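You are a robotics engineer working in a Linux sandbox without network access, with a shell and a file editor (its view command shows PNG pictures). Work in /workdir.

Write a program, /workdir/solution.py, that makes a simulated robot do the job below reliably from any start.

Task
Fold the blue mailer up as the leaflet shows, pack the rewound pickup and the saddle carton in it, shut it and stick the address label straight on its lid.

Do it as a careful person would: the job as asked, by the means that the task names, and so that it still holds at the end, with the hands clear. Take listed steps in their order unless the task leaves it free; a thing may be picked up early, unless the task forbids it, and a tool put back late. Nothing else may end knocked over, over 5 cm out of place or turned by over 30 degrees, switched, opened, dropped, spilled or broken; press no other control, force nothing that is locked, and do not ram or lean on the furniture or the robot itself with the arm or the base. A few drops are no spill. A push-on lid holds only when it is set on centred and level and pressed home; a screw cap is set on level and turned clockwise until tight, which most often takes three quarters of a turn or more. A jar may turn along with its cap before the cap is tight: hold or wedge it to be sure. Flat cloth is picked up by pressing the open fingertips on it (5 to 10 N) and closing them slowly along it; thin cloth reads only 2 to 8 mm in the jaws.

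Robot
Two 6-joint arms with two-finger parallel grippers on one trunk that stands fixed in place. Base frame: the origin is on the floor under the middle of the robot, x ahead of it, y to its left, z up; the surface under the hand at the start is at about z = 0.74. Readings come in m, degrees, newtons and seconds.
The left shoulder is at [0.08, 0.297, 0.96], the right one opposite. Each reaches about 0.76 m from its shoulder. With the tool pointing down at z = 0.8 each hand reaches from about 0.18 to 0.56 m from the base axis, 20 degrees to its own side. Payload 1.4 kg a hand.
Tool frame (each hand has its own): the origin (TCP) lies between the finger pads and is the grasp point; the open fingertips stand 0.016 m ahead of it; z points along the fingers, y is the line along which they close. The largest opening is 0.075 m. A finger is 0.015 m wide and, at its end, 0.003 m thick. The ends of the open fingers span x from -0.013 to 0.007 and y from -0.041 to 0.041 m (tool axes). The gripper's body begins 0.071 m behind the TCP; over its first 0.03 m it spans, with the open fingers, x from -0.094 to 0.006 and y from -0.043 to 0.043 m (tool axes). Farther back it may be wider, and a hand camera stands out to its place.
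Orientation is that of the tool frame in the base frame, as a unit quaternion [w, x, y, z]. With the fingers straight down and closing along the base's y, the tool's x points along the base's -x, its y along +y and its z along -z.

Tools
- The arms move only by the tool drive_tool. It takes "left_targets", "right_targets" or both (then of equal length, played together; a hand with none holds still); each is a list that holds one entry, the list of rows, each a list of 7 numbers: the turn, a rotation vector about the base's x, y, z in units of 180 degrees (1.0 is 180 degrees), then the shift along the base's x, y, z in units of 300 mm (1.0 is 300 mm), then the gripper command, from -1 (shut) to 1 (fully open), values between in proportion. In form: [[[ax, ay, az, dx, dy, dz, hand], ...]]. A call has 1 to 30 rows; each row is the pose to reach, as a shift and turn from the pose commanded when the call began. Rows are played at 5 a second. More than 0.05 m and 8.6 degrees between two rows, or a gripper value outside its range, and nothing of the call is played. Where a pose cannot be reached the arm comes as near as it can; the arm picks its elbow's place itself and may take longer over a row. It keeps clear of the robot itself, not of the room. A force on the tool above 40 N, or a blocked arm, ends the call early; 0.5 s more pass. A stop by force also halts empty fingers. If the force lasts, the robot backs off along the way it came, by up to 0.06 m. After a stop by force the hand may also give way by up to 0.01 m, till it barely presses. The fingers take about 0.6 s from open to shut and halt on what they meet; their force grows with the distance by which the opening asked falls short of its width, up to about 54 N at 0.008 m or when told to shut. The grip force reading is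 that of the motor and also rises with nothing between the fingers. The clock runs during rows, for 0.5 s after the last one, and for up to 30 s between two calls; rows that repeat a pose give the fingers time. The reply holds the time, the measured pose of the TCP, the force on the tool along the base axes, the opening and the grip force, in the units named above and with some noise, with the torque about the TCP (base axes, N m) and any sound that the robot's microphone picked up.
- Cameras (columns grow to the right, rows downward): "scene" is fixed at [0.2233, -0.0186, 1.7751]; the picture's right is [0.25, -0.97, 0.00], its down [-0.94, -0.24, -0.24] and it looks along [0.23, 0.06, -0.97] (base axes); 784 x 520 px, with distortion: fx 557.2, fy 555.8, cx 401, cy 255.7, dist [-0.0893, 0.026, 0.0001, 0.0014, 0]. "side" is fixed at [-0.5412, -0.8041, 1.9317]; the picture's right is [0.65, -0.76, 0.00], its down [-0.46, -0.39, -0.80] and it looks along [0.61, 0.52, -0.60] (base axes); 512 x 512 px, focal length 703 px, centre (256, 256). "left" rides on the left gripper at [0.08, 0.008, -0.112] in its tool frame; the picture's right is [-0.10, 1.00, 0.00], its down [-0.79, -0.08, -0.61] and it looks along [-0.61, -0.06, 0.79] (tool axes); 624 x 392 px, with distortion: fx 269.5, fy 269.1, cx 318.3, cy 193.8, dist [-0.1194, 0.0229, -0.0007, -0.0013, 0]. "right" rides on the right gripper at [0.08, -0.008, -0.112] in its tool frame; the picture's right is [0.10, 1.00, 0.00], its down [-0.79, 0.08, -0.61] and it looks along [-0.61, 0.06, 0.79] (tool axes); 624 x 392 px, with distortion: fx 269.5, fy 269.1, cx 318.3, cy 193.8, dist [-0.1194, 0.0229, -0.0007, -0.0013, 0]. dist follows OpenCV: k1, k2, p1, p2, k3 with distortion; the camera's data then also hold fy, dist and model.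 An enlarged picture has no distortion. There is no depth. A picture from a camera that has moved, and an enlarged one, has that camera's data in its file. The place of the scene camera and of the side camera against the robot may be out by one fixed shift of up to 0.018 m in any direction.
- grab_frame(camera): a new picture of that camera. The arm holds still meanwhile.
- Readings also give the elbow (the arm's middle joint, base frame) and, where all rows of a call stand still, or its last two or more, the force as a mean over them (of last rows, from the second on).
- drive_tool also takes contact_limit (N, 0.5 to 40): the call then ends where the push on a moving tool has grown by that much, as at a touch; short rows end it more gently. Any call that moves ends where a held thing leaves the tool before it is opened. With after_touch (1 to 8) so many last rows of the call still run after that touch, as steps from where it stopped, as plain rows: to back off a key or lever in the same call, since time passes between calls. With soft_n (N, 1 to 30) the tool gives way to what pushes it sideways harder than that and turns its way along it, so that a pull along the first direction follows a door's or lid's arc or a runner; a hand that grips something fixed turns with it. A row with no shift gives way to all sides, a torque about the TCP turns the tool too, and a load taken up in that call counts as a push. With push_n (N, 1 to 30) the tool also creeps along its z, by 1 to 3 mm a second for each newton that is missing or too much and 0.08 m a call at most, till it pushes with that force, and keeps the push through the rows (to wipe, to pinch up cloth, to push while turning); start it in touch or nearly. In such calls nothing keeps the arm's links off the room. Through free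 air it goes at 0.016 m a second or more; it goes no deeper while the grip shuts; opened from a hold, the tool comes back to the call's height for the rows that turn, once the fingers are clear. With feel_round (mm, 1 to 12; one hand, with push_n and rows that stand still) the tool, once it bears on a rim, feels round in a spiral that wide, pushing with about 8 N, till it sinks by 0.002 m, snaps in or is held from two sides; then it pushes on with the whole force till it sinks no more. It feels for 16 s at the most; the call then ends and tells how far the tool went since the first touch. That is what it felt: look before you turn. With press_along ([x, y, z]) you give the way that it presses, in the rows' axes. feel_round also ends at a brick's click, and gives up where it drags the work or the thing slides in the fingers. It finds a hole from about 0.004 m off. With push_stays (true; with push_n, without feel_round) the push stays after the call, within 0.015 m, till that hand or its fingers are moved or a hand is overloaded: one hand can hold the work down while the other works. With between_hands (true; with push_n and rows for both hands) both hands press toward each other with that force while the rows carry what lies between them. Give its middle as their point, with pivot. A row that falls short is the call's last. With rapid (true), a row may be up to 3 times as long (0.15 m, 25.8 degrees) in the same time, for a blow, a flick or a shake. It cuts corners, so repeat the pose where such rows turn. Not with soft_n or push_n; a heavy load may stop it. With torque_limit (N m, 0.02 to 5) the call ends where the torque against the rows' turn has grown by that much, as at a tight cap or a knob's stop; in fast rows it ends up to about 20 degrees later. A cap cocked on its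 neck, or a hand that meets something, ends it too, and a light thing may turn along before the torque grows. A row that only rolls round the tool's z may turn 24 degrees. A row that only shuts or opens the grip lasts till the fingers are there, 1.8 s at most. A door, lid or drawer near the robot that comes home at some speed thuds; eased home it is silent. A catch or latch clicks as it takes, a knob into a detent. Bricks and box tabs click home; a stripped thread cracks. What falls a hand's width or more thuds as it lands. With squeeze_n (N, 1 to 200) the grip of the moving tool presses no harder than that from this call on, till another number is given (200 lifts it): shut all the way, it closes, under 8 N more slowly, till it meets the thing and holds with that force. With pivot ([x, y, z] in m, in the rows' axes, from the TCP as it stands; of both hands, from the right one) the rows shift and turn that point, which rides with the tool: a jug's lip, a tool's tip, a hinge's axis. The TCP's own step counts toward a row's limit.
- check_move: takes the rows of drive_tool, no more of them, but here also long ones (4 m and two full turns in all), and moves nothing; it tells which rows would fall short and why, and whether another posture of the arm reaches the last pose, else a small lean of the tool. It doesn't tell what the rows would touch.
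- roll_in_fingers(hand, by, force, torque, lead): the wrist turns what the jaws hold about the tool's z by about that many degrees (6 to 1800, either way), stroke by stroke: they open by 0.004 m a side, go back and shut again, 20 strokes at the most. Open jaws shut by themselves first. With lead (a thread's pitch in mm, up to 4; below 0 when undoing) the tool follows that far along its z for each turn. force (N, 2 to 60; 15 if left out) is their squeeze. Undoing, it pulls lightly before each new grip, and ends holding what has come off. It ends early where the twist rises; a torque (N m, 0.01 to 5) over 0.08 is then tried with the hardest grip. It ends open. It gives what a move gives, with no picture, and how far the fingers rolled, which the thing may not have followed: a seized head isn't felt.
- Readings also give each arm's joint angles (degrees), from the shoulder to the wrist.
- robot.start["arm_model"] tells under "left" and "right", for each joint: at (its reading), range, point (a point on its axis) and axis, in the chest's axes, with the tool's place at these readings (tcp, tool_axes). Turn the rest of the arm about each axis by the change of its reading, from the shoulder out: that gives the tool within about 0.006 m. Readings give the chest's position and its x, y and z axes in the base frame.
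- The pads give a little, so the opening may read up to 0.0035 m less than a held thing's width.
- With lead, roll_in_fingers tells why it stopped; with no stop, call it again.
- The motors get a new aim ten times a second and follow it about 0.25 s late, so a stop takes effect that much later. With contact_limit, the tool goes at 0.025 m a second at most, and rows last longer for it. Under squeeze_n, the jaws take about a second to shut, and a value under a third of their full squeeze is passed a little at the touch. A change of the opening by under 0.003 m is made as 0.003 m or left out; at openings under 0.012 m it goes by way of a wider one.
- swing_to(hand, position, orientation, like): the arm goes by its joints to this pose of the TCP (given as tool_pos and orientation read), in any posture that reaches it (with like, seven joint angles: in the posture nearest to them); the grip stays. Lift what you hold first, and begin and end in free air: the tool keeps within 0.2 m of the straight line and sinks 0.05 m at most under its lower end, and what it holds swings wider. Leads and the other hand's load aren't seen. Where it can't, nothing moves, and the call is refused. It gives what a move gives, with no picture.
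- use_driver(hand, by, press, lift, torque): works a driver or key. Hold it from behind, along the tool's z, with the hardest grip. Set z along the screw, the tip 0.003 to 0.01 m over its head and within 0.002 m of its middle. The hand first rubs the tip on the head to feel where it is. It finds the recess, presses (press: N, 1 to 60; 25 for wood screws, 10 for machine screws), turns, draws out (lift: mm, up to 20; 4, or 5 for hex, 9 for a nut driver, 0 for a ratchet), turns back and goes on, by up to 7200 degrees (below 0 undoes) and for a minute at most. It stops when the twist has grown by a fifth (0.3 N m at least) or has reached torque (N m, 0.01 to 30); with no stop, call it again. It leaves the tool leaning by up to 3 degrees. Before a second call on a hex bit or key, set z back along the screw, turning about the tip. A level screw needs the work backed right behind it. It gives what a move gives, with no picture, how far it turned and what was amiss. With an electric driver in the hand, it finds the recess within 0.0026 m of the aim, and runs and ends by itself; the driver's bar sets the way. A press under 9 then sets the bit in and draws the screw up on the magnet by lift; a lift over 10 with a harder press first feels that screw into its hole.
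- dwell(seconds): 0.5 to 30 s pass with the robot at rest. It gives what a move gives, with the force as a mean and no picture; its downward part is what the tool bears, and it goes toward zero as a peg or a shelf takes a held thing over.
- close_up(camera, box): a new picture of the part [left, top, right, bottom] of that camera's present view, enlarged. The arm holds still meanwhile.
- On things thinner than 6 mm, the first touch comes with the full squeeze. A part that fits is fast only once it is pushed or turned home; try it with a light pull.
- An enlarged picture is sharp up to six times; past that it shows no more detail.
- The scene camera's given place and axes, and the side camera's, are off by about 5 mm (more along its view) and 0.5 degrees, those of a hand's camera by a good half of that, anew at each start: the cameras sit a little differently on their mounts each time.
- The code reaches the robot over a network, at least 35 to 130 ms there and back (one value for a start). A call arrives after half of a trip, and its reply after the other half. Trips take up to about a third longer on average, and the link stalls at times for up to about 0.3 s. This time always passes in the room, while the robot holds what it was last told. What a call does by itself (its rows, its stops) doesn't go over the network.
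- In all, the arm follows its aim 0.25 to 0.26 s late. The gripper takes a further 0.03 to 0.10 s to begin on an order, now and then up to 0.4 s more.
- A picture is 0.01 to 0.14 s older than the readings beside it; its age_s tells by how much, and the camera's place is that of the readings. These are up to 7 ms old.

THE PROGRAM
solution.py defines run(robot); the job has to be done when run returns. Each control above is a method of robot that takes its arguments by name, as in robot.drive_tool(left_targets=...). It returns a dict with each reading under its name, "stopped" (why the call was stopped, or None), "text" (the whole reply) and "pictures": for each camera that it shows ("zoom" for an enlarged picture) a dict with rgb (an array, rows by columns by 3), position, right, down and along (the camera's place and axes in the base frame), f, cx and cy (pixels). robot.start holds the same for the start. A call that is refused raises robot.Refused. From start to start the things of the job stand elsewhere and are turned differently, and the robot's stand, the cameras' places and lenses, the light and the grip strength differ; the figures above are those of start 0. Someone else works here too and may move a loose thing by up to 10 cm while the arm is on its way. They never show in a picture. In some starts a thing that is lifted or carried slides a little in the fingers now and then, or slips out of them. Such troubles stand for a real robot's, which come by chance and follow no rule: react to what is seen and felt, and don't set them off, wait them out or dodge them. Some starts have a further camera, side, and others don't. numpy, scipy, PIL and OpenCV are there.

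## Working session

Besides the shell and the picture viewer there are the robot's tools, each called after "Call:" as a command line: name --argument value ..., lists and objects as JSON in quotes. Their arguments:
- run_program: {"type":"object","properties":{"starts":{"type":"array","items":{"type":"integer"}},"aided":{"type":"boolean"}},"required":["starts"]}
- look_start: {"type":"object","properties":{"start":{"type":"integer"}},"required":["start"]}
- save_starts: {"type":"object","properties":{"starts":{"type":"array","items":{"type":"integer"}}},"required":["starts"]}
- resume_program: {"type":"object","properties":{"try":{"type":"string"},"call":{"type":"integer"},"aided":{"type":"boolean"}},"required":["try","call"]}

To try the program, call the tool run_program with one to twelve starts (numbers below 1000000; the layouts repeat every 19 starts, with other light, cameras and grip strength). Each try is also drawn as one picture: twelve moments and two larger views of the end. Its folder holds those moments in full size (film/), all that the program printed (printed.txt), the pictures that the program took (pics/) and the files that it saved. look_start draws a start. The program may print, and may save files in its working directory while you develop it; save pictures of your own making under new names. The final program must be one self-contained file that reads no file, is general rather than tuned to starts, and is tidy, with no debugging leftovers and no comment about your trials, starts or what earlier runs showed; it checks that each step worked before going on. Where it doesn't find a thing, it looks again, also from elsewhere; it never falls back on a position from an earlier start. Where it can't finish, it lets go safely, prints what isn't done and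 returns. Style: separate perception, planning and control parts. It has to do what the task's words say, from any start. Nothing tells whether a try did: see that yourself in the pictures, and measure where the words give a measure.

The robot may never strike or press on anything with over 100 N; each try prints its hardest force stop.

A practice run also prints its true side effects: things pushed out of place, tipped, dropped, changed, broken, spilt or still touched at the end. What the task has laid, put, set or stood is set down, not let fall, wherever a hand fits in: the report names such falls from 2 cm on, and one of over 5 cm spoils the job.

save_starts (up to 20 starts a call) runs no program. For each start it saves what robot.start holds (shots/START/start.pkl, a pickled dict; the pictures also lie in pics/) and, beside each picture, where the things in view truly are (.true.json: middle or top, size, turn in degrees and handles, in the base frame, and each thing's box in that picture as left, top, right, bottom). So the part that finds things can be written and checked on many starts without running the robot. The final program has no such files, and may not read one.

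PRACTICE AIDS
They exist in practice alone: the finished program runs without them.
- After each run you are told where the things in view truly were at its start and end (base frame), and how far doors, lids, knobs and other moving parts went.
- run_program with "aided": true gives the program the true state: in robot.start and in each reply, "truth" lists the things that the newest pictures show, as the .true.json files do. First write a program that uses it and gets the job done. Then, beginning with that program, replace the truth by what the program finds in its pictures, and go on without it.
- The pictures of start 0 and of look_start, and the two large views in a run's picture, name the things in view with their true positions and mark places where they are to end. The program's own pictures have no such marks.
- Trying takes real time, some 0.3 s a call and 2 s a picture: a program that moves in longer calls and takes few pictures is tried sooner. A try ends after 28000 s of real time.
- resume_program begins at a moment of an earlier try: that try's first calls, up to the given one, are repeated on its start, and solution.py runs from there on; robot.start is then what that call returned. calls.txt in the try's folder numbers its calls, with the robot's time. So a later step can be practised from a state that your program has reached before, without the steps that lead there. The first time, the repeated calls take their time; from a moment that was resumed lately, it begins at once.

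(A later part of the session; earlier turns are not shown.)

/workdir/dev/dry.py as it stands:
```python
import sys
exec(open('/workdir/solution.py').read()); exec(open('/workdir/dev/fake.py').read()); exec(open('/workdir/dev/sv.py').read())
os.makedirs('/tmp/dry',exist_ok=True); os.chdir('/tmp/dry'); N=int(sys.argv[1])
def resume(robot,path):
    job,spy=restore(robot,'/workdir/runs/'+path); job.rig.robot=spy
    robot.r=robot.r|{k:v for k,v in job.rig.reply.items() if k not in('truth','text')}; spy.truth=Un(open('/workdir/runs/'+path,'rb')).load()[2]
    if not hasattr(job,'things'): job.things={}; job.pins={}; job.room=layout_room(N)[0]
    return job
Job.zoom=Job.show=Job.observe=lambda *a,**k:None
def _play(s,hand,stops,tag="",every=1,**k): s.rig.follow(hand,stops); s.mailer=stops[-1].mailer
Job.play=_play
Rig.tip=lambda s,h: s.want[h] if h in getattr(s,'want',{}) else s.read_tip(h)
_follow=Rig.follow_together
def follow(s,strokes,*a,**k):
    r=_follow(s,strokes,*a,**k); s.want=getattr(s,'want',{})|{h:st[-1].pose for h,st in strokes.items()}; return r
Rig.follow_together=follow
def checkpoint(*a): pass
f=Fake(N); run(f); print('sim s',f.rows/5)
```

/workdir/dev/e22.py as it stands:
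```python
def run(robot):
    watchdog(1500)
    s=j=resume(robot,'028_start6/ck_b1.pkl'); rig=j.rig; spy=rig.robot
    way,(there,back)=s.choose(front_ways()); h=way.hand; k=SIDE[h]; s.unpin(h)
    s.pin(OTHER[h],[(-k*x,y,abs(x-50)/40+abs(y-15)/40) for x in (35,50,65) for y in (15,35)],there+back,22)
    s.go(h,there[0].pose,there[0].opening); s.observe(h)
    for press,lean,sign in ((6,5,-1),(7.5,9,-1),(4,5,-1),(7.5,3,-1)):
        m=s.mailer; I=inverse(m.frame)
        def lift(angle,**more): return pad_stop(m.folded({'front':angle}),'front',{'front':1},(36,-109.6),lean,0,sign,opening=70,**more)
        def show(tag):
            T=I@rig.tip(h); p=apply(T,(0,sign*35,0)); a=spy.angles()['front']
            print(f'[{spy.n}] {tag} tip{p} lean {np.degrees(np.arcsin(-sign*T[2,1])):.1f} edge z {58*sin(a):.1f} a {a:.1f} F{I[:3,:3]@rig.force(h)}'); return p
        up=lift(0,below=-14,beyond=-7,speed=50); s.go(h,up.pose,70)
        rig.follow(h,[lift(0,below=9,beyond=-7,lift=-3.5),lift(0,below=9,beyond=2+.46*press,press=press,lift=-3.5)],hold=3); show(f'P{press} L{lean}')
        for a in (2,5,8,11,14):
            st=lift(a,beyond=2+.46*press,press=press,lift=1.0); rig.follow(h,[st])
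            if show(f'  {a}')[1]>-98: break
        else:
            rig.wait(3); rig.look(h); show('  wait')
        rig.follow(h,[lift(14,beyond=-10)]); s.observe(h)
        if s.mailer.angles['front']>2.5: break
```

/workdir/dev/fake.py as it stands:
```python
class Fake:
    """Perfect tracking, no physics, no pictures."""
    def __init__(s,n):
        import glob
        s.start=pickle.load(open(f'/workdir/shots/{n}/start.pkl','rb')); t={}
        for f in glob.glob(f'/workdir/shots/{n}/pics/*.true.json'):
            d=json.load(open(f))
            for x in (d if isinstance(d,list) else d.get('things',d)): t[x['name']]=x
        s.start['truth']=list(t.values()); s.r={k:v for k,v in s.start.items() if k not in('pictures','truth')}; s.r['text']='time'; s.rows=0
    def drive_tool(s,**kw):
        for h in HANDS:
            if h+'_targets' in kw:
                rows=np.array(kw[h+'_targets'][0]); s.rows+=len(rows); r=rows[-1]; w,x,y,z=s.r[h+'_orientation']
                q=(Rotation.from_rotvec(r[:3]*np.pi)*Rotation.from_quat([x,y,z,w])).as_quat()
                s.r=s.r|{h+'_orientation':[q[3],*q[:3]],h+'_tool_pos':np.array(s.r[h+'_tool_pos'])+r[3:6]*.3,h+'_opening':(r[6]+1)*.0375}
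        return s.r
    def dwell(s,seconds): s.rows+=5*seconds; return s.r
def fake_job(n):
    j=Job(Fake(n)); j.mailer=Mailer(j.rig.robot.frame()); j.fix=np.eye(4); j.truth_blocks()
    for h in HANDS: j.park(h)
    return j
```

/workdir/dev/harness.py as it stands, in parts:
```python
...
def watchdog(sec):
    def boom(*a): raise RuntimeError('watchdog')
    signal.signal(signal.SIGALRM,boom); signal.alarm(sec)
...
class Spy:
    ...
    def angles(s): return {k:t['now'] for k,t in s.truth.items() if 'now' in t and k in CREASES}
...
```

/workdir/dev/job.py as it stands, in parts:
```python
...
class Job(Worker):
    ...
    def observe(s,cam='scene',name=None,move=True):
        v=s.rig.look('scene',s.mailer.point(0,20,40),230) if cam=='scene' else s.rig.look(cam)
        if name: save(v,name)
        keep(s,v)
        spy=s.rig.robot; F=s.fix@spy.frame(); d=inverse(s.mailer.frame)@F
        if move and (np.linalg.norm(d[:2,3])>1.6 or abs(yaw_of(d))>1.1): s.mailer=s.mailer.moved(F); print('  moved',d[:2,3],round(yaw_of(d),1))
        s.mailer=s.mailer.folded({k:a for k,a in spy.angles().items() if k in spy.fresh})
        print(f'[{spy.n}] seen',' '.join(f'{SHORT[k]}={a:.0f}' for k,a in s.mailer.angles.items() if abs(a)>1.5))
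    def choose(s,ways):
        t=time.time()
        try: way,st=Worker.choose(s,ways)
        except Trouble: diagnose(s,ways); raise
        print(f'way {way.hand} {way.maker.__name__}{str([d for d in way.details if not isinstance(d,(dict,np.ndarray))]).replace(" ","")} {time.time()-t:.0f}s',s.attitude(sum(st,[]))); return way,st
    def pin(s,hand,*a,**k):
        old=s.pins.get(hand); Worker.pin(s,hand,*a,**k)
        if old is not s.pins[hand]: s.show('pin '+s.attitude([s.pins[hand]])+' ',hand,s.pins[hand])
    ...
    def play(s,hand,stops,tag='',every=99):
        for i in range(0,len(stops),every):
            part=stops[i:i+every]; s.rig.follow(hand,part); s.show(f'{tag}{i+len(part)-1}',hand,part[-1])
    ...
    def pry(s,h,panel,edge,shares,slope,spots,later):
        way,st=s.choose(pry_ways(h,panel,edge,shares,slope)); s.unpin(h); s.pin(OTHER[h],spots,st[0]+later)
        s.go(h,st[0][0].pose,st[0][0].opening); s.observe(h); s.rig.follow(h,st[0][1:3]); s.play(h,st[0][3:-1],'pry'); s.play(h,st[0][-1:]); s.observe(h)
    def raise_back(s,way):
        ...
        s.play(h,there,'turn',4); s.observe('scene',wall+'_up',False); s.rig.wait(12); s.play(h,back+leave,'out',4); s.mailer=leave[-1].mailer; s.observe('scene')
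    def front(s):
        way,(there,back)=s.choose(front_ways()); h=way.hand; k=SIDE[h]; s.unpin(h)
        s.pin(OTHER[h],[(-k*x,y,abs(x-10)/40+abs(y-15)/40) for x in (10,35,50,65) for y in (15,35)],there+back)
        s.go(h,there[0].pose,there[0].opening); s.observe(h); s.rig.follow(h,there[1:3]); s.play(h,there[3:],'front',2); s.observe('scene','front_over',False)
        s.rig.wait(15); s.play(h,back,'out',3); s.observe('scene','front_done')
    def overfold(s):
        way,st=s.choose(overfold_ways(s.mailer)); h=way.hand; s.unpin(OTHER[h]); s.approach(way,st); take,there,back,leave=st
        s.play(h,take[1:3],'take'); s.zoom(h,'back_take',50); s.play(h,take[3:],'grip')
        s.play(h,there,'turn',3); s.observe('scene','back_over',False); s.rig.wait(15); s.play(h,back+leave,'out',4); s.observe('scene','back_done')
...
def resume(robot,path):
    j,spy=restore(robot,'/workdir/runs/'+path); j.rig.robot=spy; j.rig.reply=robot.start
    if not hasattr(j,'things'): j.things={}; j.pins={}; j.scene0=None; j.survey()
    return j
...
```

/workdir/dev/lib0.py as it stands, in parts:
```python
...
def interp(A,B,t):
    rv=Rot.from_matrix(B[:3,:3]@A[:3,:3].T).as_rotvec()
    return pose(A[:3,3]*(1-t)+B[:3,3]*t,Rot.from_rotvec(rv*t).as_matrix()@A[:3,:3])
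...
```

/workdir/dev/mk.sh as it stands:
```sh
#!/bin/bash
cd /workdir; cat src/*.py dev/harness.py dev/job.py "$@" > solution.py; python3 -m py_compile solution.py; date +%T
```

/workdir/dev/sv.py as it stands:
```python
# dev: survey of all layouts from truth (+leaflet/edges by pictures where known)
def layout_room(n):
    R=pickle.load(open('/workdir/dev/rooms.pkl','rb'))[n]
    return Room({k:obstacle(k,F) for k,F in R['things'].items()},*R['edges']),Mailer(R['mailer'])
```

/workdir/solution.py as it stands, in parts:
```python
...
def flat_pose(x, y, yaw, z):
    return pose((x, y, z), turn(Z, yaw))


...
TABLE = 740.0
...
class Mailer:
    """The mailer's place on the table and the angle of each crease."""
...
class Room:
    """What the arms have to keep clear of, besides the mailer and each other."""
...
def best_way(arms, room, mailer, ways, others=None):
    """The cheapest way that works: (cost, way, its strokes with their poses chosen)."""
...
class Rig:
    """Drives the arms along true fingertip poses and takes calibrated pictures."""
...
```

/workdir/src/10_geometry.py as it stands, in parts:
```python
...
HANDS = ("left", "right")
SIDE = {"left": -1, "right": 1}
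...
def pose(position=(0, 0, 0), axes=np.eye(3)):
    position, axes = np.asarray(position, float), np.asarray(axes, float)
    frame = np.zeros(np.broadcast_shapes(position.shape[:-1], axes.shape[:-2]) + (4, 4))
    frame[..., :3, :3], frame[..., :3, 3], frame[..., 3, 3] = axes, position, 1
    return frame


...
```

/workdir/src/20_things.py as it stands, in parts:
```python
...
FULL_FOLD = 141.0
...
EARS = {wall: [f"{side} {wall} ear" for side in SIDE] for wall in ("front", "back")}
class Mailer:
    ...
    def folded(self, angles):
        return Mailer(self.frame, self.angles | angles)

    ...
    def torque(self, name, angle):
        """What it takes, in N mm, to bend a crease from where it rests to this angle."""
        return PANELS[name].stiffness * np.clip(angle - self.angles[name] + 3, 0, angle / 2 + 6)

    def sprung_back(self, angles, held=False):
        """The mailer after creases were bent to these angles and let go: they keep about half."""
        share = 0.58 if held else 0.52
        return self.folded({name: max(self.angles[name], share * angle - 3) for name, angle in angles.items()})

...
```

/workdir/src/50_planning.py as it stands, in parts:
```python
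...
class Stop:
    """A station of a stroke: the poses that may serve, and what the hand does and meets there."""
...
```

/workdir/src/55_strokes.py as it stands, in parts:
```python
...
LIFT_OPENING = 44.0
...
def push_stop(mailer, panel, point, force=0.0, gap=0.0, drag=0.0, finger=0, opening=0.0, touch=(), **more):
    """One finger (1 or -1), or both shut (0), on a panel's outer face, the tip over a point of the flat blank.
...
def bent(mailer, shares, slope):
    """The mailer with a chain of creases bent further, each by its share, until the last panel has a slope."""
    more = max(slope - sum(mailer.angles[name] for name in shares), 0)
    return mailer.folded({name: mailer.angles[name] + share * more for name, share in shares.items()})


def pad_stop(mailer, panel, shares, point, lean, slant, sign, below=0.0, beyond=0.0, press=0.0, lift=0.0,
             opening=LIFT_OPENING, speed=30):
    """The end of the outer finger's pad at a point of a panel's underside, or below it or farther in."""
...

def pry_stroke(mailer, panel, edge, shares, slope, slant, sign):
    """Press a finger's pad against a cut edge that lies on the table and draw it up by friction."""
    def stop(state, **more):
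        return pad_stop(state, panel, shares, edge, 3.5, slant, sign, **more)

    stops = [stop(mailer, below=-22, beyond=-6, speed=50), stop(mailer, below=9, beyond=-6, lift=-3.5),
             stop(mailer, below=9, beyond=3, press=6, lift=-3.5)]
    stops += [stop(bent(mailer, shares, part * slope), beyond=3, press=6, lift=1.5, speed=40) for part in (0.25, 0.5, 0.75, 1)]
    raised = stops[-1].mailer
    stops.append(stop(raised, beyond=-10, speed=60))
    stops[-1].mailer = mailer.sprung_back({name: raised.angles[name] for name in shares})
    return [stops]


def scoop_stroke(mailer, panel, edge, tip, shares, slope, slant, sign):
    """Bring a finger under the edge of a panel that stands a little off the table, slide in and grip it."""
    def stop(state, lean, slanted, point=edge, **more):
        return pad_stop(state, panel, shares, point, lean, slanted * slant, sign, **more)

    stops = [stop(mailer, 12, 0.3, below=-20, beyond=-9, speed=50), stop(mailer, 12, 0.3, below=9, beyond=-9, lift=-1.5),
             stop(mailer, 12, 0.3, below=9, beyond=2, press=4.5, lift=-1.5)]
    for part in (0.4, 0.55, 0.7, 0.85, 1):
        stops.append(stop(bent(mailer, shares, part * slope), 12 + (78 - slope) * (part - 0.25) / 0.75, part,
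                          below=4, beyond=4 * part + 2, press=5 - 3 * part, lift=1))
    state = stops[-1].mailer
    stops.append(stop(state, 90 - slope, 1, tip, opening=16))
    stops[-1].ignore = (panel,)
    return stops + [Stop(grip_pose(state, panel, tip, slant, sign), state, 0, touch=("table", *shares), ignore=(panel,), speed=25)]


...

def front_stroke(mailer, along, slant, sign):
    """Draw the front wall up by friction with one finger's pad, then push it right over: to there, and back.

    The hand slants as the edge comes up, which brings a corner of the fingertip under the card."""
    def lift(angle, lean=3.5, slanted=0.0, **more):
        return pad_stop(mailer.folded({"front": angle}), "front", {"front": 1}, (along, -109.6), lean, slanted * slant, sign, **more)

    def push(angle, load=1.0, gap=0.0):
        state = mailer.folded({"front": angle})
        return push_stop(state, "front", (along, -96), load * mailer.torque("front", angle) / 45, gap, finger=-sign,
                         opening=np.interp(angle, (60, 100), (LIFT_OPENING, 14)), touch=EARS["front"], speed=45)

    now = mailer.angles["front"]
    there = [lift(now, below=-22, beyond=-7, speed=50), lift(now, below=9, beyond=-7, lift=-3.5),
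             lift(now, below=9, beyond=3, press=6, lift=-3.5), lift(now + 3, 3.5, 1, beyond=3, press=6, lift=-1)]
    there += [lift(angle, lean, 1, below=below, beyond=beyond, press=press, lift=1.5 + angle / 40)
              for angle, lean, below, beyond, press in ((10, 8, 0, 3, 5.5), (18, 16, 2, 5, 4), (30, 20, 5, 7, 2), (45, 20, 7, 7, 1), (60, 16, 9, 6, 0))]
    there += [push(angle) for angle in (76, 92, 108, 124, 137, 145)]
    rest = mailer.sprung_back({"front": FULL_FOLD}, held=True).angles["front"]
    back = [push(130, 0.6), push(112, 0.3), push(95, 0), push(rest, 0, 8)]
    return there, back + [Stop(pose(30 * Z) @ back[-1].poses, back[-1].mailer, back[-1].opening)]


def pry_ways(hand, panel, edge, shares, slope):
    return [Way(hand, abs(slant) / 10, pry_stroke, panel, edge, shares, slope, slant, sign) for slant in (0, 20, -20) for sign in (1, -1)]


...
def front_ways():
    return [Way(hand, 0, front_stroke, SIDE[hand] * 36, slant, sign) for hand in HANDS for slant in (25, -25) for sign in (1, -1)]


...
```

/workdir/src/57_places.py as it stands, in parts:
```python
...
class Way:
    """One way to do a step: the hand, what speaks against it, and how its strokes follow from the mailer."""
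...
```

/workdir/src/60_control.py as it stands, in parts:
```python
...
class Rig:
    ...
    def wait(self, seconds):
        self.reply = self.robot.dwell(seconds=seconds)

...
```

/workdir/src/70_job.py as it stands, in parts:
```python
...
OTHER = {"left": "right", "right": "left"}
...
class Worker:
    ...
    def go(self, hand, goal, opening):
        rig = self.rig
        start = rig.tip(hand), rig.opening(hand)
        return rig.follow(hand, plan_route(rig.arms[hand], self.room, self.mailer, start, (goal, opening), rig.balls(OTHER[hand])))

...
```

Call:
resume_program --try "028_start6" --call 55 --aided true

```text
start 6: the program ran to its end; ended at 175 s after 24 calls; force stops 0; side effects: ret box is still touched; picture: runs/036_start6/film.png
truly, at the start (base frame, m): blue mailer middle [0.386, -0.112, 0.741], turned -69.0 degrees; rewound pickup middle [0.363, 0.195, 0.748], turned -5.0 degrees; blue mailer inside top [0.39, -0.11, 0.743], turned -69.0 degrees; saddle carton middle [0.483, 0.137, 0.748], turned -30.0 degrees; address label middle [0.448, -0.36, 0.815], turned -127.0 degrees; blue mailer left inner wall middle [0.323, 0.053, 0.741], turned to -0.0 degrees (shut 90.0, open 0.0); blue mailer right front ear middle [0.349, -0.236, 0.741], turned to -0.0 degrees (shut 90.0, open 0.0); blue mailer left wall top middle [0.334, 0.023, 0.741], turned to -0.0 degrees (shut 90.0, open 0.0); blue mailer left outer wall middle [0.346, -0.007, 0.741], turned to -0.0 degrees (shut 90.0, open 0.0); blue mailer front wall middle [0.311, -0.141, 0.741], turned to 0.0 degrees (shut 90.0, open 0.0); blue mailer right outer wall middle [0.426, -0.217, 0.741], turned to -0.0 degrees (shut 90.0, open 0.0); blue mailer right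 wall top middle [0.438, -0.247, 0.741], turned to -0.0 degrees (shut 90.0, open 0.0); blue mailer left back ear middle [0.423, 0.012, 0.741], turned to 0.0 degrees (shut 90.0, open 0.0); blue mailer left front ear middle [0.276, -0.045, 0.741], turned to -0.0 degrees (shut 90.0, open 0.0); blue mailer right inner wall middle [0.449, -0.277, 0.741], turned to -0.0 degrees (shut 90.0, open 0.0); blue mailer right back ear middle [0.497, -0.179, 0.741], turned to 0.0 degrees (shut 90.0, open 0.0)
truly, at the end (base frame, m): blue mailer middle [0.401, -0.116, 0.741], turned -59.0 degrees; rewound pickup middle [0.363, 0.195, 0.748], turned -5.0 degrees; blue mailer inside top [0.404, -0.114, 0.743], turned -59.0 degrees; saddle carton middle [0.483, 0.137, 0.748], turned -30.0 degrees; address label middle [0.448, -0.36, 0.815], turned -127.0 degrees; blue mailer front wall middle [0.332, -0.157, 0.742], turned to 0.2 degrees (shut 90.0, open 0.0); blue mailer left outer wall middle [0.344, -0.019, 0.741], turned to 0.0 degrees (shut 90.0, open 0.0); blue mailer left back ear middle [0.408, 0.006, 0.764], turned to 17.4 degrees (shut 90.0, open 0.0); blue mailer back wall middle [0.464, -0.079, 0.76], turned to 40.1 degrees (shut 90.0, open 0.0); blue mailer right front ear middle [0.385, -0.244, 0.742], turned to 1.1 degrees (shut 90.0, open 0.0); blue mailer left wall top middle [0.327, 0.009, 0.742], turned to -0.0 degrees (shut 90.0, open 0.0); blue mailer left front ear middle [0.281, -0.068, 0.742], turned to 1.0 degrees (shut 90.0, open 0.0); blue mailer left inner wall middle [0.311, 0.036, 0.742], turned to -0.0 degrees (shut 90.0, open 0.0); blue mailer left lid wing middle [0.469, 0.032, 0.811], turned to 0.0 degrees (shut 90.0, open 0.0); blue mailer right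 outer wall middle [0.458, -0.213, 0.742], turned to 0.4 degrees (shut 90.0, open 0.0); blue mailer lid middle [0.516, -0.048, 0.811], turned to -0.0 degrees (shut 90.0, open 0.0)
truly, parts that move: blue mailer left inner wall turns from 90 (shut) to 0 (open) degrees: -0 at the start, -0 to -0 on the way, -0 at the end; blue mailer right front ear turns from 90 (shut) to 0 (open) degrees: -0 at the start, -0 to 1.1 on the way, 1.1 at the end; blue mailer left wall top turns from 90 (shut) to 0 (open) degrees: -0 at the start, -0 to -0 on the way, -0 at the end; blue mailer left outer wall turns from 90 (shut) to 0 (open) degrees: -0 at the start, -0 to 0.1 on the way, 0 at the end; blue mailer front wall turns from 90 (shut) to 0 (open) degrees: 0 at the start, 0 to 1.4 on the way, 0.2 at the end; blue mailer right outer wall turns from 90 (shut) to 0 (open) degrees: -0 at the start, -0 to 0.5 on the way, 0.4 at the end; blue mailer right wall top turns from 90 (shut) to 0 (open) degrees: -0 at the start, -0 to 0.2 on the way, 0.2 at the end; blue mailer left back ear turns from 90 (shut) to 0 (open) degrees: 0 at the start, 0 to 17.4 on the way, 17.4 at the end
way right front_stroke[36,-25,1] 1s 4@-90c180 25@-173c178 26@-163c176 32@-144c171 29@-149c173 12@-90c180
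[57] pin 24@150c-155  l[-57,14,-1] e[-7,-1,-6] F[1,0,21] o0.0 M[0,0]y-0t0 
[59] seen back=42 lbe=17
[61] P6 L5 tip[ 35.7 -37.    5.9] lean -4.6 edge z 0.8 a 0.8 F[ 1.8 -7.   1.1]
[62]   2 tip[ 36.3 -36.4   7.1] lean -4.7 edge z 1.4 a 1.4 F[-0.  -5.8 -1.4]
[64] seen back=42 lbe=17
[66] P7.5 L9 tip[ 34.4 -36.6  11.6] lean -8.8 edge z -0.0 a -0.0 F[ 1.6 -9.7  2.7]
[67]   2 tip[ 35.2 -35.7  12.4] lean -8.9 edge z 0.6 a 0.6 F[ 0.4 -6.3 -0.2]
[69] seen back=42 lbe=17
[71] P4 L5 tip[ 34.8 -36.9   6.3] lean -5.1 edge z 0.3 a 0.3 F[-0.1 -4.7  4.3]
[72]   2 tip[ 35.  -36.3   7.5] lean -4.9 edge z 1.4 a 1.4 F[ 0.5 -5.  -0.8]
[74] seen back=42 lbe=17
[76] P7.5 L3 tip[ 34.1 -34.7   4.5] lean -3.2 edge z 0.0 a 0.0 F[ 1.  -8.2  1.7]
[77]   2 tip[35.6  0.  17.8] lean -9.5 edge z 0.2 a 0.2 F[ 2.7 -0.6  1.1]
  moved [1.1 9.4] 6.0
[79] seen back=40 lbe=17
```

```bash
cd /workdir && sed -i 's/p=apply(T,(0,sign\*35,0))/p=apply(T,(0,-sign*35,0))/; s/abs(x-50)\/40+abs(y-15)\/40) for x in (35,50,65)/abs(x-10)\/40+abs(y-15)\/40) for x in (10,35,50,65)/' dev/e22.py && dev/mk.sh dev/e22.py
```

```text
22:38:30
```

Call:
resume_program --try "028_start6" --call 55 --aided true

```text
start 6: the program ran to its end; ended at 203 s after 46 calls; force stops 0; side effects: ret box is still touched; picture: runs/037_start6/film.png
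truly, at the start (base frame, m): blue mailer middle [0.386, -0.112, 0.741], turned -69.0 degrees; rewound pickup middle [0.363, 0.195, 0.748], turned -5.0 degrees; blue mailer inside top [0.39, -0.11, 0.743], turned -69.0 degrees; saddle carton middle [0.483, 0.137, 0.748], turned -30.0 degrees; address label middle [0.448, -0.36, 0.815], turned -127.0 degrees; blue mailer left inner wall middle [0.323, 0.053, 0.741], turned to -0.0 degrees (shut 90.0, open 0.0); blue mailer right front ear middle [0.349, -0.236, 0.741], turned to -0.0 degrees (shut 90.0, open 0.0); blue mailer left wall top middle [0.334, 0.023, 0.741], turned to -0.0 degrees (shut 90.0, open 0.0); blue mailer left outer wall middle [0.346, -0.007, 0.741], turned to -0.0 degrees (shut 90.0, open 0.0); blue mailer front wall middle [0.311, -0.141, 0.741], turned to 0.0 degrees (shut 90.0, open 0.0); blue mailer right outer wall middle [0.426, -0.217, 0.741], turned to -0.0 degrees (shut 90.0, open 0.0); blue mailer right wall top middle [0.438, -0.247, 0.741], turned to -0.0 degrees (shut 90.0, open 0.0); blue mailer left back ear middle [0.423, 0.012, 0.741], turned to 0.0 degrees (shut 90.0, open 0.0); blue mailer left front ear middle [0.276, -0.045, 0.741], turned to -0.0 degrees (shut 90.0, open 0.0); blue mailer right inner wall middle [0.449, -0.277, 0.741], turned to -0.0 degrees (shut 90.0, open 0.0); blue mailer right back ear middle [0.497, -0.179, 0.741], turned to 0.0 degrees (shut 90.0, open 0.0)
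truly, at the end (base frame, m): blue mailer middle [0.394, -0.118, 0.741], turned -64.0 degrees; rewound pickup middle [0.363, 0.195, 0.748], turned -5.0 degrees; blue mailer inside top [0.398, -0.116, 0.743], turned -64.0 degrees; saddle carton middle [0.483, 0.137, 0.748], turned -30.0 degrees; address label middle [0.448, -0.36, 0.815], turned -127.0 degrees; blue mailer back wall middle [0.46, -0.086, 0.761], turned to 41.2 degrees (shut 90.0, open 0.0); blue mailer front wall middle [0.322, -0.153, 0.742], turned to -0.0 degrees (shut 90.0, open 0.0); blue mailer right front ear middle [0.368, -0.245, 0.742], turned to 1.0 degrees (shut 90.0, open 0.0); blue mailer left back ear middle [0.411, 0.003, 0.765], turned to 17.3 degrees (shut 90.0, open 0.0); blue mailer left outer wall middle [0.345, -0.017, 0.742], turned to 0.2 degrees (shut 90.0, open 0.0); blue mailer lid middle [0.514, -0.06, 0.813], turned to 0.0 degrees (shut 90.0, open 0.0); blue mailer right outer wall middle [0.443, -0.219, 0.742], turned to 0.4 degrees (shut 90.0, open 0.0); blue mailer right back ear middle [0.504, -0.179, 0.76], turned to 0.0 degrees (shut 90.0, open 0.0); blue mailer left lid wing middle [0.473, 0.024, 0.813], turned to 0.0 degrees (shut 90.0, open 0.0); blue mailer left wall top middle [0.331, 0.012, 0.742], turned to -0.0 degrees (shut 90.0, open 0.0); blue mailer left front ear middle [0.278, -0.06, 0.742], turned to 0.9 degrees (shut 90.0, open 0.0)
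truly, parts that move: blue mailer left inner wall turns from 90 (shut) to 0 (open) degrees: -0 at the start, -0 to -0 on the way, -0 at the end; blue mailer right front ear turns from 90 (shut) to 0 (open) degrees: -0 at the start, -0 to 1.1 on the way, 1 at the end; blue mailer left wall top turns from 90 (shut) to 0 (open) degrees: -0 at the start, -0 to -0 on the way, -0 at the end; blue mailer left outer wall turns from 90 (shut) to 0 (open) degrees: -0 at the start, -0 to 0.2 on the way, 0.2 at the end; blue mailer front wall turns from 90 (shut) to 0 (open) degrees: 0 at the start, 0 to 8.8 on the way, -0 at the end; blue mailer right outer wall turns from 90 (shut) to 0 (open) degrees: -0 at the start, -0 to 0.5 on the way, 0.4 at the end; blue mailer right wall top turns from 90 (shut) to 0 (open) degrees: -0 at the start, -0.1 to 0.2 on the way, -0 at the end; blue mailer left back ear turns from 90 (shut) to 0 (open) degrees: 0 at the start, 0 to 17.4 on the way, 17.3 at the end
25,1] 1s 4@-90c180 25@-173c178 26@-163c176 32@-144c171 29@-149c173 12@-90c180
[57] pin 24@150c-155  l[-17,37,-2] e[-7,2,-7] F[-1,-1,21] o0.0 M[0,0]y-0t0 
[59] seen back=42 lbe=17
[61] P6 L5 tip[  35.6 -107.1    0.5] lean -4.7 edge z 1.1 a 1.1 F[-0.3 -6.7  1.4]
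[62]   2 tip[  35.9 -106.5    1.9] lean -4.6 edge z 2.2 a 2.2 F[-0.8 -6.3 -2.2]
[63]   5 tip[  35.6 -106.5    3.3] lean -4.6 edge z 3.5 a 3.5 F[ 0.4 -6.1 -2.5]
[64]   8 tip[  35.7 -106.3    5.6] lean -4.7 edge z 5.7 a 5.6 F[-0.6 -5.  -2.7]
[65]   11 tip[  35.7 -106.1    6.9] lean -4.9 edge z 7.1 a 7.0 F[ 0.4 -5.3 -2.1]
[66]   14 tip[  35.1 -105.6    9.4] lean -4.7 edge z 8.9 a 8.8 F[ 0.5 -4.5 -2.6]
[68]   wait tip[  35.2 -105.4    9.5] lean -4.7 edge z 8.9 a 8.8 F[ 0.1 -5.  -3.2]
[70] seen back=42 lbe=17
[72] P7.5 L9 tip[  34.3 -105.9    1. ] lean -8.8 edge z -0.0 a -0.0 F[  1.1 -11.8   2.6]
[73]   2 tip[  35.4 -105.4    1.8] lean -8.7 edge z 0.6 a 0.6 F[ 0.5 -6.8 -1.3]
[74]   5 tip[  34.8 -105.2    3. ] lean -8.8 edge z 1.6 a 1.6 F[-0.1 -6.6 -2.4]
[75]   8 tip[  35.1 -105.3    5.1] lean -8.6 edge z 3.7 a 3.7 F[ 0.1 -5.6 -2.9]
[76]   11 tip[  35.6 -105.     7.2] lean -8.7 edge z 6.0 a 5.9 F[-0.6 -6.6 -2.6]
[77]   14 tip[  35.5 -104.8    9.1] lean -8.8 edge z 7.9 a 7.8 F[ 0.7 -5.6 -2.7]
[79]   wait tip[  35.6 -104.6    9.2] lean -8.9 edge z 8.0 a 7.9 F[ 0.2 -5.9 -2.3]
[81] seen back=41 lbe=17
[83] P4 L5 tip[  34.4 -106.7    0.3] lean -5.0 edge z -0.0 a -0.0 F[-1.3 -5.1  3.1]
[84]   2 tip[  34.1 -106.1    1.2] lean -5.1 edge z 0.4 a 0.4 F[-0.8 -5.9 -1.6]
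[85]   5 tip[  34.4 -106.     3.2] lean -4.9 edge z 2.2 a 2.2 F[-0.1 -3.6 -0.9]
[86]   8 tip[  34.1 -105.9    5.1] lean -5.1 edge z 4.4 a 4.4 F[-0.4 -4.1 -2. ]
[87]   11 tip[  34.7 -105.9    7.9] lean -4.7 edge z 6.3 a 6.2 F[-0.4 -3.7 -1.5]
[88]   14 tip[ 31.7 -72.6  17.8] lean -11.1 edge z 0.5 a 0.5 F[ 0.9  0.8 -0.9]
[90] seen back=41 lbe=17
[92] P7.5 L3 tip[  34.9 -104.6    0.4] lean -3.2 edge z -0.0 a -0.0 F[ 0.8 -7.4  3. ]
[93]   2 tip[  35.  -104.2    2.2] lean -3.1 edge z 1.2 a 1.2 F[-0.1 -6.5 -1.7]
[94]   5 tip[  35.2 -104.1    2.5] lean -3.1 edge z 1.6 a 1.6 F[-0.1 -8.1 -1.7]
[95]   8 tip[  35.5 -103.9    4.1] lean -2.8 edge z 3.5 a 3.5 F[ 0.  -7.2 -1.7]
[96]   11 tip[  35.4 -104.     6.7] lean -3.0 edge z 6.0 a 5.9 F[ 1.  -4.6 -2. ]
[97]   14 tip[  35.4 -103.4    9.3] lean -2.7 edge z 8.5 a 8.4 F[ 0.2 -6.6 -2.3]
[99]   wait tip[  35.4 -103.2    9.4] lean -2.7 edge z 8.5 a 8.4 F[ 0.5 -7.  -2.2]
  moved [-0.1  2.2] 1.0
[101] seen back=41 lbe=17
```

```bash
cd /workdir && python3 - <<'E'
p='src/55_strokes.py'; s=open(p).read()
a=s.index("def pry_stroke"); b=s.index("def scoop_stroke")
s=s[:a]+'''def pry_stroke(mailer, panel, edge, shares, slope, slant, sign):
    """Press a finger's pad against a cut edge that lies on the table and draw it up by friction."""
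    def stop(state, **more):
        return pad_stop(state, panel, shares, edge, 7, slant, sign, **more)

    stops = [stop(mailer, below=-22, beyond=-6, speed=50), stop(mailer, below=9, beyond=-6, lift=-3.5),
             stop(mailer, below=9, beyond=5, press=7, lift=-3.5), stop(mailer, below=9, beyond=5, press=7, lift=-3)]
    stops += [stop(bent(mailer, shares, part * slope), beyond=5, press=7, lift=1.5 + part, speed=35) for part in (0.1, 0.3, 0.5, 0.75, 1)]
    raised = stops[-1].mailer
    stops.append(stop(raised, beyond=-10, speed=60))
    stops[-1].mailer = mailer.sprung_back({name: raised.angles[name] for name in shares})
    return [stops]


'''+s[b:]
a=s.index("def front_stroke"); b=s.index("def pry_ways")
s=s[:a]+'''def front_stroke(mailer, along, sign):
    """Scoop up the front wall with one finger, then push it right over: to there, and back."""
    def lift(angle, lean, **more):
        return pad_stop(mailer.folded({"front": angle}), "front", {"front": 1}, (along, -109.6), lean, 0, sign, **more)

    def push(angle, load=1.0, gap=0.0):
        state = mailer.folded({"front": angle})
        return push_stop(state, "front", (along, -96), load * mailer.torque("front", angle) / 45, gap, finger=-sign,
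                         opening=np.interp(angle, (60, 100), (LIFT_OPENING, 14)), touch=EARS["front"], speed=45)

    now = mailer.angles["front"]
    there = [lift(now, 14, below=-20, beyond=-9, speed=50), lift(now, 14, below=10, beyond=-9, lift=-1.5 * (now < 12)),
             lift(now, 14, below=10, beyond=2, press=4)]
    there += [lift(angle, 14, below=10, beyond=3, press=5 - angle / 20, lift=0.5 + angle / 40, speed=40)
              for angle in (24, 36, 48, 60) if angle > now + 4]
    there += [push(angle) for angle in (76, 92, 108, 124, 137, 145) if angle > now]
    rest = mailer.sprung_back({"front": FULL_FOLD}, held=True).angles["front"]
    back = [push(130, 0.6), push(112, 0.3), push(95, 0), push(rest, 0, 8)]
    return there, back + [Stop(pose(30 * Z) @ back[-1].poses, back[-1].mailer, back[-1].opening)]


'''+s[b:]
s=s.replace("Way(hand, 0, front_stroke, SIDE[hand] * 36, slant, sign) for hand in HANDS for slant in (25, -25) for sign in (1, -1)]","Way(hand, 0, front_stroke, SIDE[hand] * 30, sign) for hand in HANDS for sign in (1, -1)]")
open(p,'w').write(s)
p='dev/job.py'; s=open(p).read()
s=s.replace("s.rig.follow(h,st[0][1:3]); s.play(h,st[0][3:-1],'pry')","s.rig.follow(h,st[0][1:4],hold=2); s.play(h,st[0][4:-1],'pry')")
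a=s.index("    def front(s):"); b=s.index("    def overfold(s):")
s=s[:a]+'''    def front(s):
        way,(there,back)=s.choose(front_ways()); h=way.hand; k=SIDE[h]; spots=[(-k*x,y,abs(x-10)/40+abs(y-15)/40) for x in (0,10,35,50,65) for y in (15,35)]
        s.pry(h,'front',(k*30,-109.6),{'front':1},42,spots,there+back)
        way,(there,back)=s.choose([w for w in front_ways() if w.hand==h]); s.pin(OTHER[h],spots,there+back)
        s.go(h,there[0].pose,there[0].opening); s.observe(h); s.rig.follow(h,there[1:3]); s.play(h,there[3:],'front',2); s.observe('scene','front_over',False)
        s.rig.wait(15); s.play(h,back,'out',3); s.observe('scene','front_done')
'''+s[b:]
open(p,'w').write(s)
E
cat > dev/e22.py <<'E'
def run(robot):
    watchdog(1500)
    j=resume(robot,'028_start6/ck_b1.pkl'); rig=j.rig; spy=rig.robot
    j.front(); checkpoint(j,j.rig,'f1')
E
dev/mk.sh dev/e22.py; python3 dev/dry.py 6
```

```text
22:40:26
way right front_stroke[30,-1] 1s 14@-90c-0 12@-90c-0
way right pry_stroke['front',(30,-109.6),42,0,-1] 0s 7@-90c-0
way right front_stroke[30,-1] 1s 14@-90c-0 12@-90c-0
sim s 41.2
```

Call:
resume_program --try "028_start6" --call 55 --aided true

```text
start 6: the program ran to its end; ended at 171 s after 21 calls; force stops 0; side effects: ret box is still touched; picture: runs/038_start6/film.png
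truly, at the start (base frame, m): blue mailer middle [0.386, -0.112, 0.741], turned -69.0 degrees; rewound pickup middle [0.363, 0.195, 0.748], turned -5.0 degrees; blue mailer inside top [0.39, -0.11, 0.743], turned -69.0 degrees; saddle carton middle [0.483, 0.137, 0.748], turned -30.0 degrees; address label middle [0.448, -0.36, 0.815], turned -127.0 degrees; blue mailer left inner wall middle [0.323, 0.053, 0.741], turned to -0.0 degrees (shut 90.0, open 0.0); blue mailer right front ear middle [0.349, -0.236, 0.741], turned to -0.0 degrees (shut 90.0, open 0.0); blue mailer left wall top middle [0.334, 0.023, 0.741], turned to -0.0 degrees (shut 90.0, open 0.0); blue mailer left outer wall middle [0.346, -0.007, 0.741], turned to -0.0 degrees (shut 90.0, open 0.0); blue mailer front wall middle [0.311, -0.141, 0.741], turned to 0.0 degrees (shut 90.0, open 0.0); blue mailer right outer wall middle [0.426, -0.217, 0.741], turned to -0.0 degrees (shut 90.0, open 0.0); blue mailer right wall top middle [0.438, -0.247, 0.741], turned to -0.0 degrees (shut 90.0, open 0.0); blue mailer left back ear middle [0.423, 0.012, 0.741], turned to 0.0 degrees (shut 90.0, open 0.0); blue mailer left front ear middle [0.276, -0.045, 0.741], turned to -0.0 degrees (shut 90.0, open 0.0); blue mailer right inner wall middle [0.449, -0.277, 0.741], turned to -0.0 degrees (shut 90.0, open 0.0); blue mailer right back ear middle [0.497, -0.179, 0.741], turned to 0.0 degrees (shut 90.0, open 0.0)
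truly, at the end (base frame, m): blue mailer middle [0.393, -0.119, 0.741], turned -64.0 degrees; rewound pickup middle [0.363, 0.195, 0.748], turned -5.0 degrees; blue mailer inside top [0.396, -0.117, 0.743], turned -64.0 degrees; saddle carton middle [0.483, 0.137, 0.748], turned -30.0 degrees; address label middle [0.448, -0.36, 0.815], turned -127.0 degrees; blue mailer left outer wall middle [0.344, -0.017, 0.742], turned to 1.0 degrees (shut 90.0, open 0.0); blue mailer left back ear middle [0.41, 0.002, 0.765], turned to 17.4 degrees (shut 90.0, open 0.0); blue mailer left wall top middle [0.33, 0.012, 0.742], turned to -0.0 degrees (shut 90.0, open 0.0); blue mailer front wall middle [0.32, -0.154, 0.742], turned to 0.0 degrees (shut 90.0, open 0.0); blue mailer back wall middle [0.459, -0.087, 0.761], turned to 42.0 degrees (shut 90.0, open 0.0); blue mailer left inner wall middle [0.317, 0.04, 0.743], turned to -0.0 degrees (shut 90.0, open 0.0); blue mailer left front ear middle [0.277, -0.061, 0.742], turned to 1.0 degrees (shut 90.0, open 0.0); blue mailer right front ear middle [0.365, -0.245, 0.742], turned to 1.1 degrees (shut 90.0, open 0.0); blue mailer left lid wing middle [0.472, 0.022, 0.814], turned to 0.0 degrees (shut 90.0, open 0.0); blue mailer right outer wall middle [0.441, -0.221, 0.742], turned to 0.4 degrees (shut 90.0, open 0.0); blue mailer lid middle [0.512, -0.062, 0.814], turned to 0.0 degrees (shut 90.0, open 0.0)
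truly, parts that move: blue mailer left inner wall turns from 90 (shut) to 0 (open) degrees: -0 at the start, -0 to -0 on the way, -0 at the end; blue mailer right front ear turns from 90 (shut) to 0 (open) degrees: -0 at the start, -0 to 1.1 on the way, 1.1 at the end; blue mailer left wall top turns from 90 (shut) to 0 (open) degrees: -0 at the start, -0 to -0 on the way, -0 at the end; blue mailer left outer wall turns from 90 (shut) to 0 (open) degrees: -0 at the start, -0 to 1 on the way, 1 at the end; blue mailer front wall turns from 90 (shut) to 0 (open) degrees: 0 at the start, 0 to 1.3 on the way, 0 at the end; blue mailer right outer wall turns from 90 (shut) to 0 (open) degrees: -0 at the start, -0 to 0.5 on the way, 0.4 at the end; blue mailer right wall top turns from 90 (shut) to 0 (open) degrees: -0 at the start, -0 to 0.2 on the way, 0.2 at the end; blue mailer left back ear turns from 90 (shut) to 0 (open) degrees: 0 at the start, 0 to 17.4 on the way, 17.4 at the end
way right front_stroke[30,-1] 1s 14@-90c-0 12@-90c-0
way right pry_stroke['front',(30,-109.6),42,0,-1] 0s 7@-90c-0
[57] pin 36@170c-130  l[-75,13,-1] e[-10,-2,-7] F[-2,0,21] o0.0 M[0,0]y-0t0 
[59] seen back=42 lbe=17
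[61] pry4 r[22,-21,55] e[-8,49,17] F[-1,1,-2] o44.4 M[0,1]y1t0 front=0/42
[62] 0 r[29,-78,48] e[-1,3,-1] F[-1,4,-1] o44.4 M[0,1]y1t0 front=0/19
[63] seen back=42 lbe=17
way right front_stroke[30,-1] 1s 14@-90c-0 12@-90c-0
[65] seen back=42 lbe=17
[67] front1 r[25,-51,36] e[-5,25,8] F[-1,0,-1] o44.4 M[0,1]y1t0 front=0/36
[68] front3 r[27,-40,50] e[-3,19,6] F[1,-1,-1] o44.4 M[0,1]y1t0 front=0/60
[69] front5 r[27,-10,61] e[-3,31,13] F[0,-3,1] o20.4 M[0,1]y1t0 front=0/92
[70] front7 r[25,5,48] e[-5,25,8] F[0,-1,1] o15.4 M[0,1]y1t0 front=0/124
[71] front9 r[25,3,28] e[-5,12,-1] F[0,-2,0] o15.4 M[0,1]y1t0 front=0/145
[72] seen back=42 lbe=17
[74] out2 r[31,-38,46] e[1,1,-2] F[1,-2,-2] o18.4 M[0,1]y1t0 front=0/95
[75] out4 r[32,-56,73] e[2,-2,-3] F[1,1,-2] o29.6 M[0,1]y1t0 front=0/79
[76] seen back=42 lbe=17
CHECKPOINT f1 call 76
```

```bash
cd /workdir && sed -i 's/lift=1.5 + part, speed=35) for part in (0.1, 0.3, 0.5, 0.75, 1)\]/lift=1.5 + part, speed=4 + 8 * part) for part in (0.1, 0.3, 0.5, 0.75, 1)]/' src/55_strokes.py && sed -i "s/s.play(h,st\[0\]\[4:-1\],'pry')/s.play(h,st[0][4:-1],'pry',getattr(s,'every',99))/" dev/job.py && cat > dev/e22.py <<'E'
def run(robot):
    watchdog(1500)
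    j=resume(robot,'028_start6/ck_b1.pkl'); rig=j.rig; spy=rig.robot; j.every=1
    j.front(); checkpoint(j,j.rig,'f1')
E
dev/mk.sh dev/e22.py
```

```text
22:41:29
```

Call:
resume_program --try "028_start6" --call 55 --aided true

```text
start 6: the program ran to its end; ended at 186 s after 25 calls; force stops 0; side effects: ret box is still touched; picture: runs/039_start6/film.png
truly, at the start (base frame, m): blue mailer middle [0.386, -0.112, 0.741], turned -69.0 degrees; rewound pickup middle [0.363, 0.195, 0.748], turned -5.0 degrees; blue mailer inside top [0.39, -0.11, 0.743], turned -69.0 degrees; saddle carton middle [0.483, 0.137, 0.748], turned -30.0 degrees; address label middle [0.448, -0.36, 0.815], turned -127.0 degrees; blue mailer left inner wall middle [0.323, 0.053, 0.741], turned to -0.0 degrees (shut 90.0, open 0.0); blue mailer right front ear middle [0.349, -0.236, 0.741], turned to -0.0 degrees (shut 90.0, open 0.0); blue mailer left wall top middle [0.334, 0.023, 0.741], turned to -0.0 degrees (shut 90.0, open 0.0); blue mailer left outer wall middle [0.346, -0.007, 0.741], turned to -0.0 degrees (shut 90.0, open 0.0); blue mailer front wall middle [0.311, -0.141, 0.741], turned to 0.0 degrees (shut 90.0, open 0.0); blue mailer right outer wall middle [0.426, -0.217, 0.741], turned to -0.0 degrees (shut 90.0, open 0.0); blue mailer right wall top middle [0.438, -0.247, 0.741], turned to -0.0 degrees (shut 90.0, open 0.0); blue mailer left back ear middle [0.423, 0.012, 0.741], turned to 0.0 degrees (shut 90.0, open 0.0); blue mailer left front ear middle [0.276, -0.045, 0.741], turned to -0.0 degrees (shut 90.0, open 0.0); blue mailer right inner wall middle [0.449, -0.277, 0.741], turned to -0.0 degrees (shut 90.0, open 0.0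); blue mailer right back ear middle [0.497, -0.179, 0.741], turned to 0.0 degrees (shut 90.0, open 0.0)
truly, at the end (base frame, m): blue mailer middle [0.394, -0.119, 0.741], turned -64.0 degrees; rewound pickup middle [0.363, 0.195, 0.748], turned -5.0 degrees; blue mailer inside top [0.397, -0.117, 0.743], turned -64.0 degrees; saddle carton middle [0.483, 0.137, 0.748], turned -30.0 degrees; address label middle [0.448, -0.361, 0.815], turned -127.0 degrees; blue mailer left outer wall middle [0.344, -0.017, 0.742], turned to 0.8 degrees (shut 90.0, open 0.0); blue mailer left back ear middle [0.41, 0.002, 0.765], turned to 17.3 degrees (shut 90.0, open 0.0); blue mailer left wall top middle [0.33, 0.012, 0.742], turned to -0.0 degrees (shut 90.0, open 0.0); blue mailer front wall middle [0.321, -0.154, 0.742], turned to 0.0 degrees (shut 90.0, open 0.0); blue mailer left inner wall middle [0.316, 0.04, 0.743], turned to -0.0 degrees (shut 90.0, open 0.0); blue mailer back wall middle [0.459, -0.087, 0.761], turned to 42.0 degrees (shut 90.0, open 0.0); blue mailer left front ear middle [0.278, -0.061, 0.742], turned to 1.0 degrees (shut 90.0, open 0.0); blue mailer right front ear middle [0.367, -0.245, 0.742], turned to 1.1 degrees (shut 90.0, open 0.0); blue mailer left lid wing middle [0.471, 0.023, 0.814], turned to 0.0 degrees (shut 90.0, open 0.0); blue mailer right outer wall middle [0.443, -0.22, 0.742], turned to 0.4 degrees (shut 90.0, open 0.0); blue mailer lid middle [0.512, -0.061, 0.814], turned to -0.0 degrees (shut 90.0, open 0.0)
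truly, parts that move: blue mailer left inner wall turns from 90 (shut) to 0 (open) degrees: -0 at the start, -0 to -0 on the way, -0 at the end; blue mailer right front ear turns from 90 (shut) to 0 (open) degrees: -0 at the start, -0 to 1.1 on the way, 1.1 at the end; blue mailer left wall top turns from 90 (shut) to 0 (open) degrees: -0 at the start, -0 to -0 on the way, -0 at the end; blue mailer left outer wall turns from 90 (shut) to 0 (open) degrees: -0 at the start, -0 to 0.9 on the way, 0.8 at the end; blue mailer front wall turns from 90 (shut) to 0 (open) degrees: 0 at the start, 0 to 11.9 on the way, 0 at the end; blue mailer right outer wall turns from 90 (shut) to 0 (open) degrees: -0 at the start, -0.8 to 0.5 on the way, 0.4 at the end; blue mailer right wall top turns from 90 (shut) to 0 (open) degrees: -0 at the start, -0 to 0.3 on the way, 0.2 at the end; blue mailer left back ear turns from 90 (shut) to 0 (open) degrees: 0 at the start, 0 to 17.4 on the way, 17.3 at the end
way right front_stroke[30,-1] 1s 14@-90c-0 12@-90c-0
way right pry_stroke['front',(30,-109.6),42,0,-1] 0s 7@-90c-0
[57] pin 36@170c-130  l[-75,14,-1] e[-10,-1,-7] F[-3,-1,22] o0.0 M[0,0]y-0t0 
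[59] seen back=42 lbe=17
[61] pry0 r[29,-82,6] e[-1,0,-1] F[1,-5,-1] o45.0 M[0,1]y1t0 
[62] pry1 r[30,-82,11] e[0,0,-3] F[0,-7,-4] o45.0 M[0,1]y1t0 front=7/13
[63] pry2 r[30,-81,17] e[0,-1,-5] F[0,-5,-3] o44.8 M[1,2]y1t1 front=12/21
[64] pry3 r[23,-21,48] e[-7,54,18] F[0,-2,-1] o44.4 M[1,2]y1t0 front=0/32
[65] pry4 r[23,-20,53] e[-7,50,14] F[1,-2,-1] o44.4 M[1,2]y1t0 front=0/42
[66] 0 r[30,-79,49] e[0,2,0] F[1,2,-1] o44.4 M[1,2]y1t0 front=0/19
  moved [0.8 1.8] 1.0
[67] seen back=42 lbe=17
way right front_stroke[30,1] 1s 14@-90c180 12@-90c180
[69] seen back=42 lbe=17
[71] front1 r[35,-53,36] e[5,23,8] F[0,-1,-1] o44.4 M[0,0]y0t0 front=0/36
[72] front3 r[33,-40,51] e[3,19,8] F[0,-1,-1] o44.4 M[0,0]y0t0 front=0/60
[73] front5 r[34,-10,62] e[4,31,14] F[0,-2,-1] o20.4 M[0,0]y0t0 front=0/92
[74] front7 r[36,4,48] e[6,25,8] F[0,-1,0] o15.4 M[0,0]y0t0 front=0/124
[75] front9 r[35,3,29] e[5,12,0] F[0,-3,1] o15.4 M[0,0]y0t0 front=0/145
[76] seen back=42 lbe=17
[78] out2 r[30,-38,46] e[0,2,-1] F[-1,3,-1] o18.4 M[0,0]y0t0 front=0/95
[79] out4 r[29,-56,73] e[-1,-1,-3] F[0,0,-1] o29.6 M[0,0]y0t0 front=0/79
[80] seen back=42 lbe=17
CHECKPOINT f1 call 80
```

```bash
cd /workdir && dev/mk.sh dev/e22.py && cat > dev/c1.py <<'E'
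import sys
exec(open('/workdir/solution.py').read()); exec(open('/workdir/dev/fake.py').read()); exec(open('/workdir/dev/sv.py').read())
rig=Rig(Fake(10)); room=Room()
def table(ways,angles={},y=0,xs=range(260,441,30),yaws=range(-130,-49,10)):
    print('     '+' '.join(f'{x:14d}' for x in xs))
    for yaw in yaws:
        row=f'{yaw:4d} '
        for x in xs:
            m=Mailer(flat_pose(x,y,yaw,TABLE),angles); c,w,_=best_way(rig.arms,room,m,ways(m))
            row+=f'{"-" if w is None else w.hand[0]+getattr(w,"tag","")+f" {c:.1f}":>14s} '
        print(row,flush=True)
def tagged(tag,w): w.tag=tag; return w
E
cat > dev/c2.py <<'E'
exec(open('/workdir/dev/c1.py').read())
table(lambda m:[tagged(f'{sl},{sg}',Way('left',abs(sl-20)/50,raise_stroke,'front','left',56,(109,85),45,sl,sg)) for sl in (-15,0,15,31) for sg in (1,-1)],{'back':40,'left front ear':11})
E
time python3 dev/c2.py
```

```text
22:43:52
                260            290            320            350            380            410            440
-130              -     l31,-1 0.9     l31,-1 0.9     l31,-1 0.9              -              -              - 
-120              -              -     l31,-1 1.0     l31,-1 0.9     l31,-1 0.9     l31,-1 0.9              - 
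-110              -              -              -              -     l31,-1 0.9     l31,-1 0.9     l31,-1 0.9 
-100              -              -              -              -              -     l31,-1 0.9     l31,-1 0.9 
 -90              -              -              -              -              -              -     l31,-1 0.9 
 -80              -              -              -              -              -              -              - 
 -70              -              -              -              -              -              -              - 
 -60              -              -              -              -              -              -              - 
 -50              -              -              -              -              -              -              - 
real	0m15.371s
user	0m15.488s
sys	0m0.044s
```

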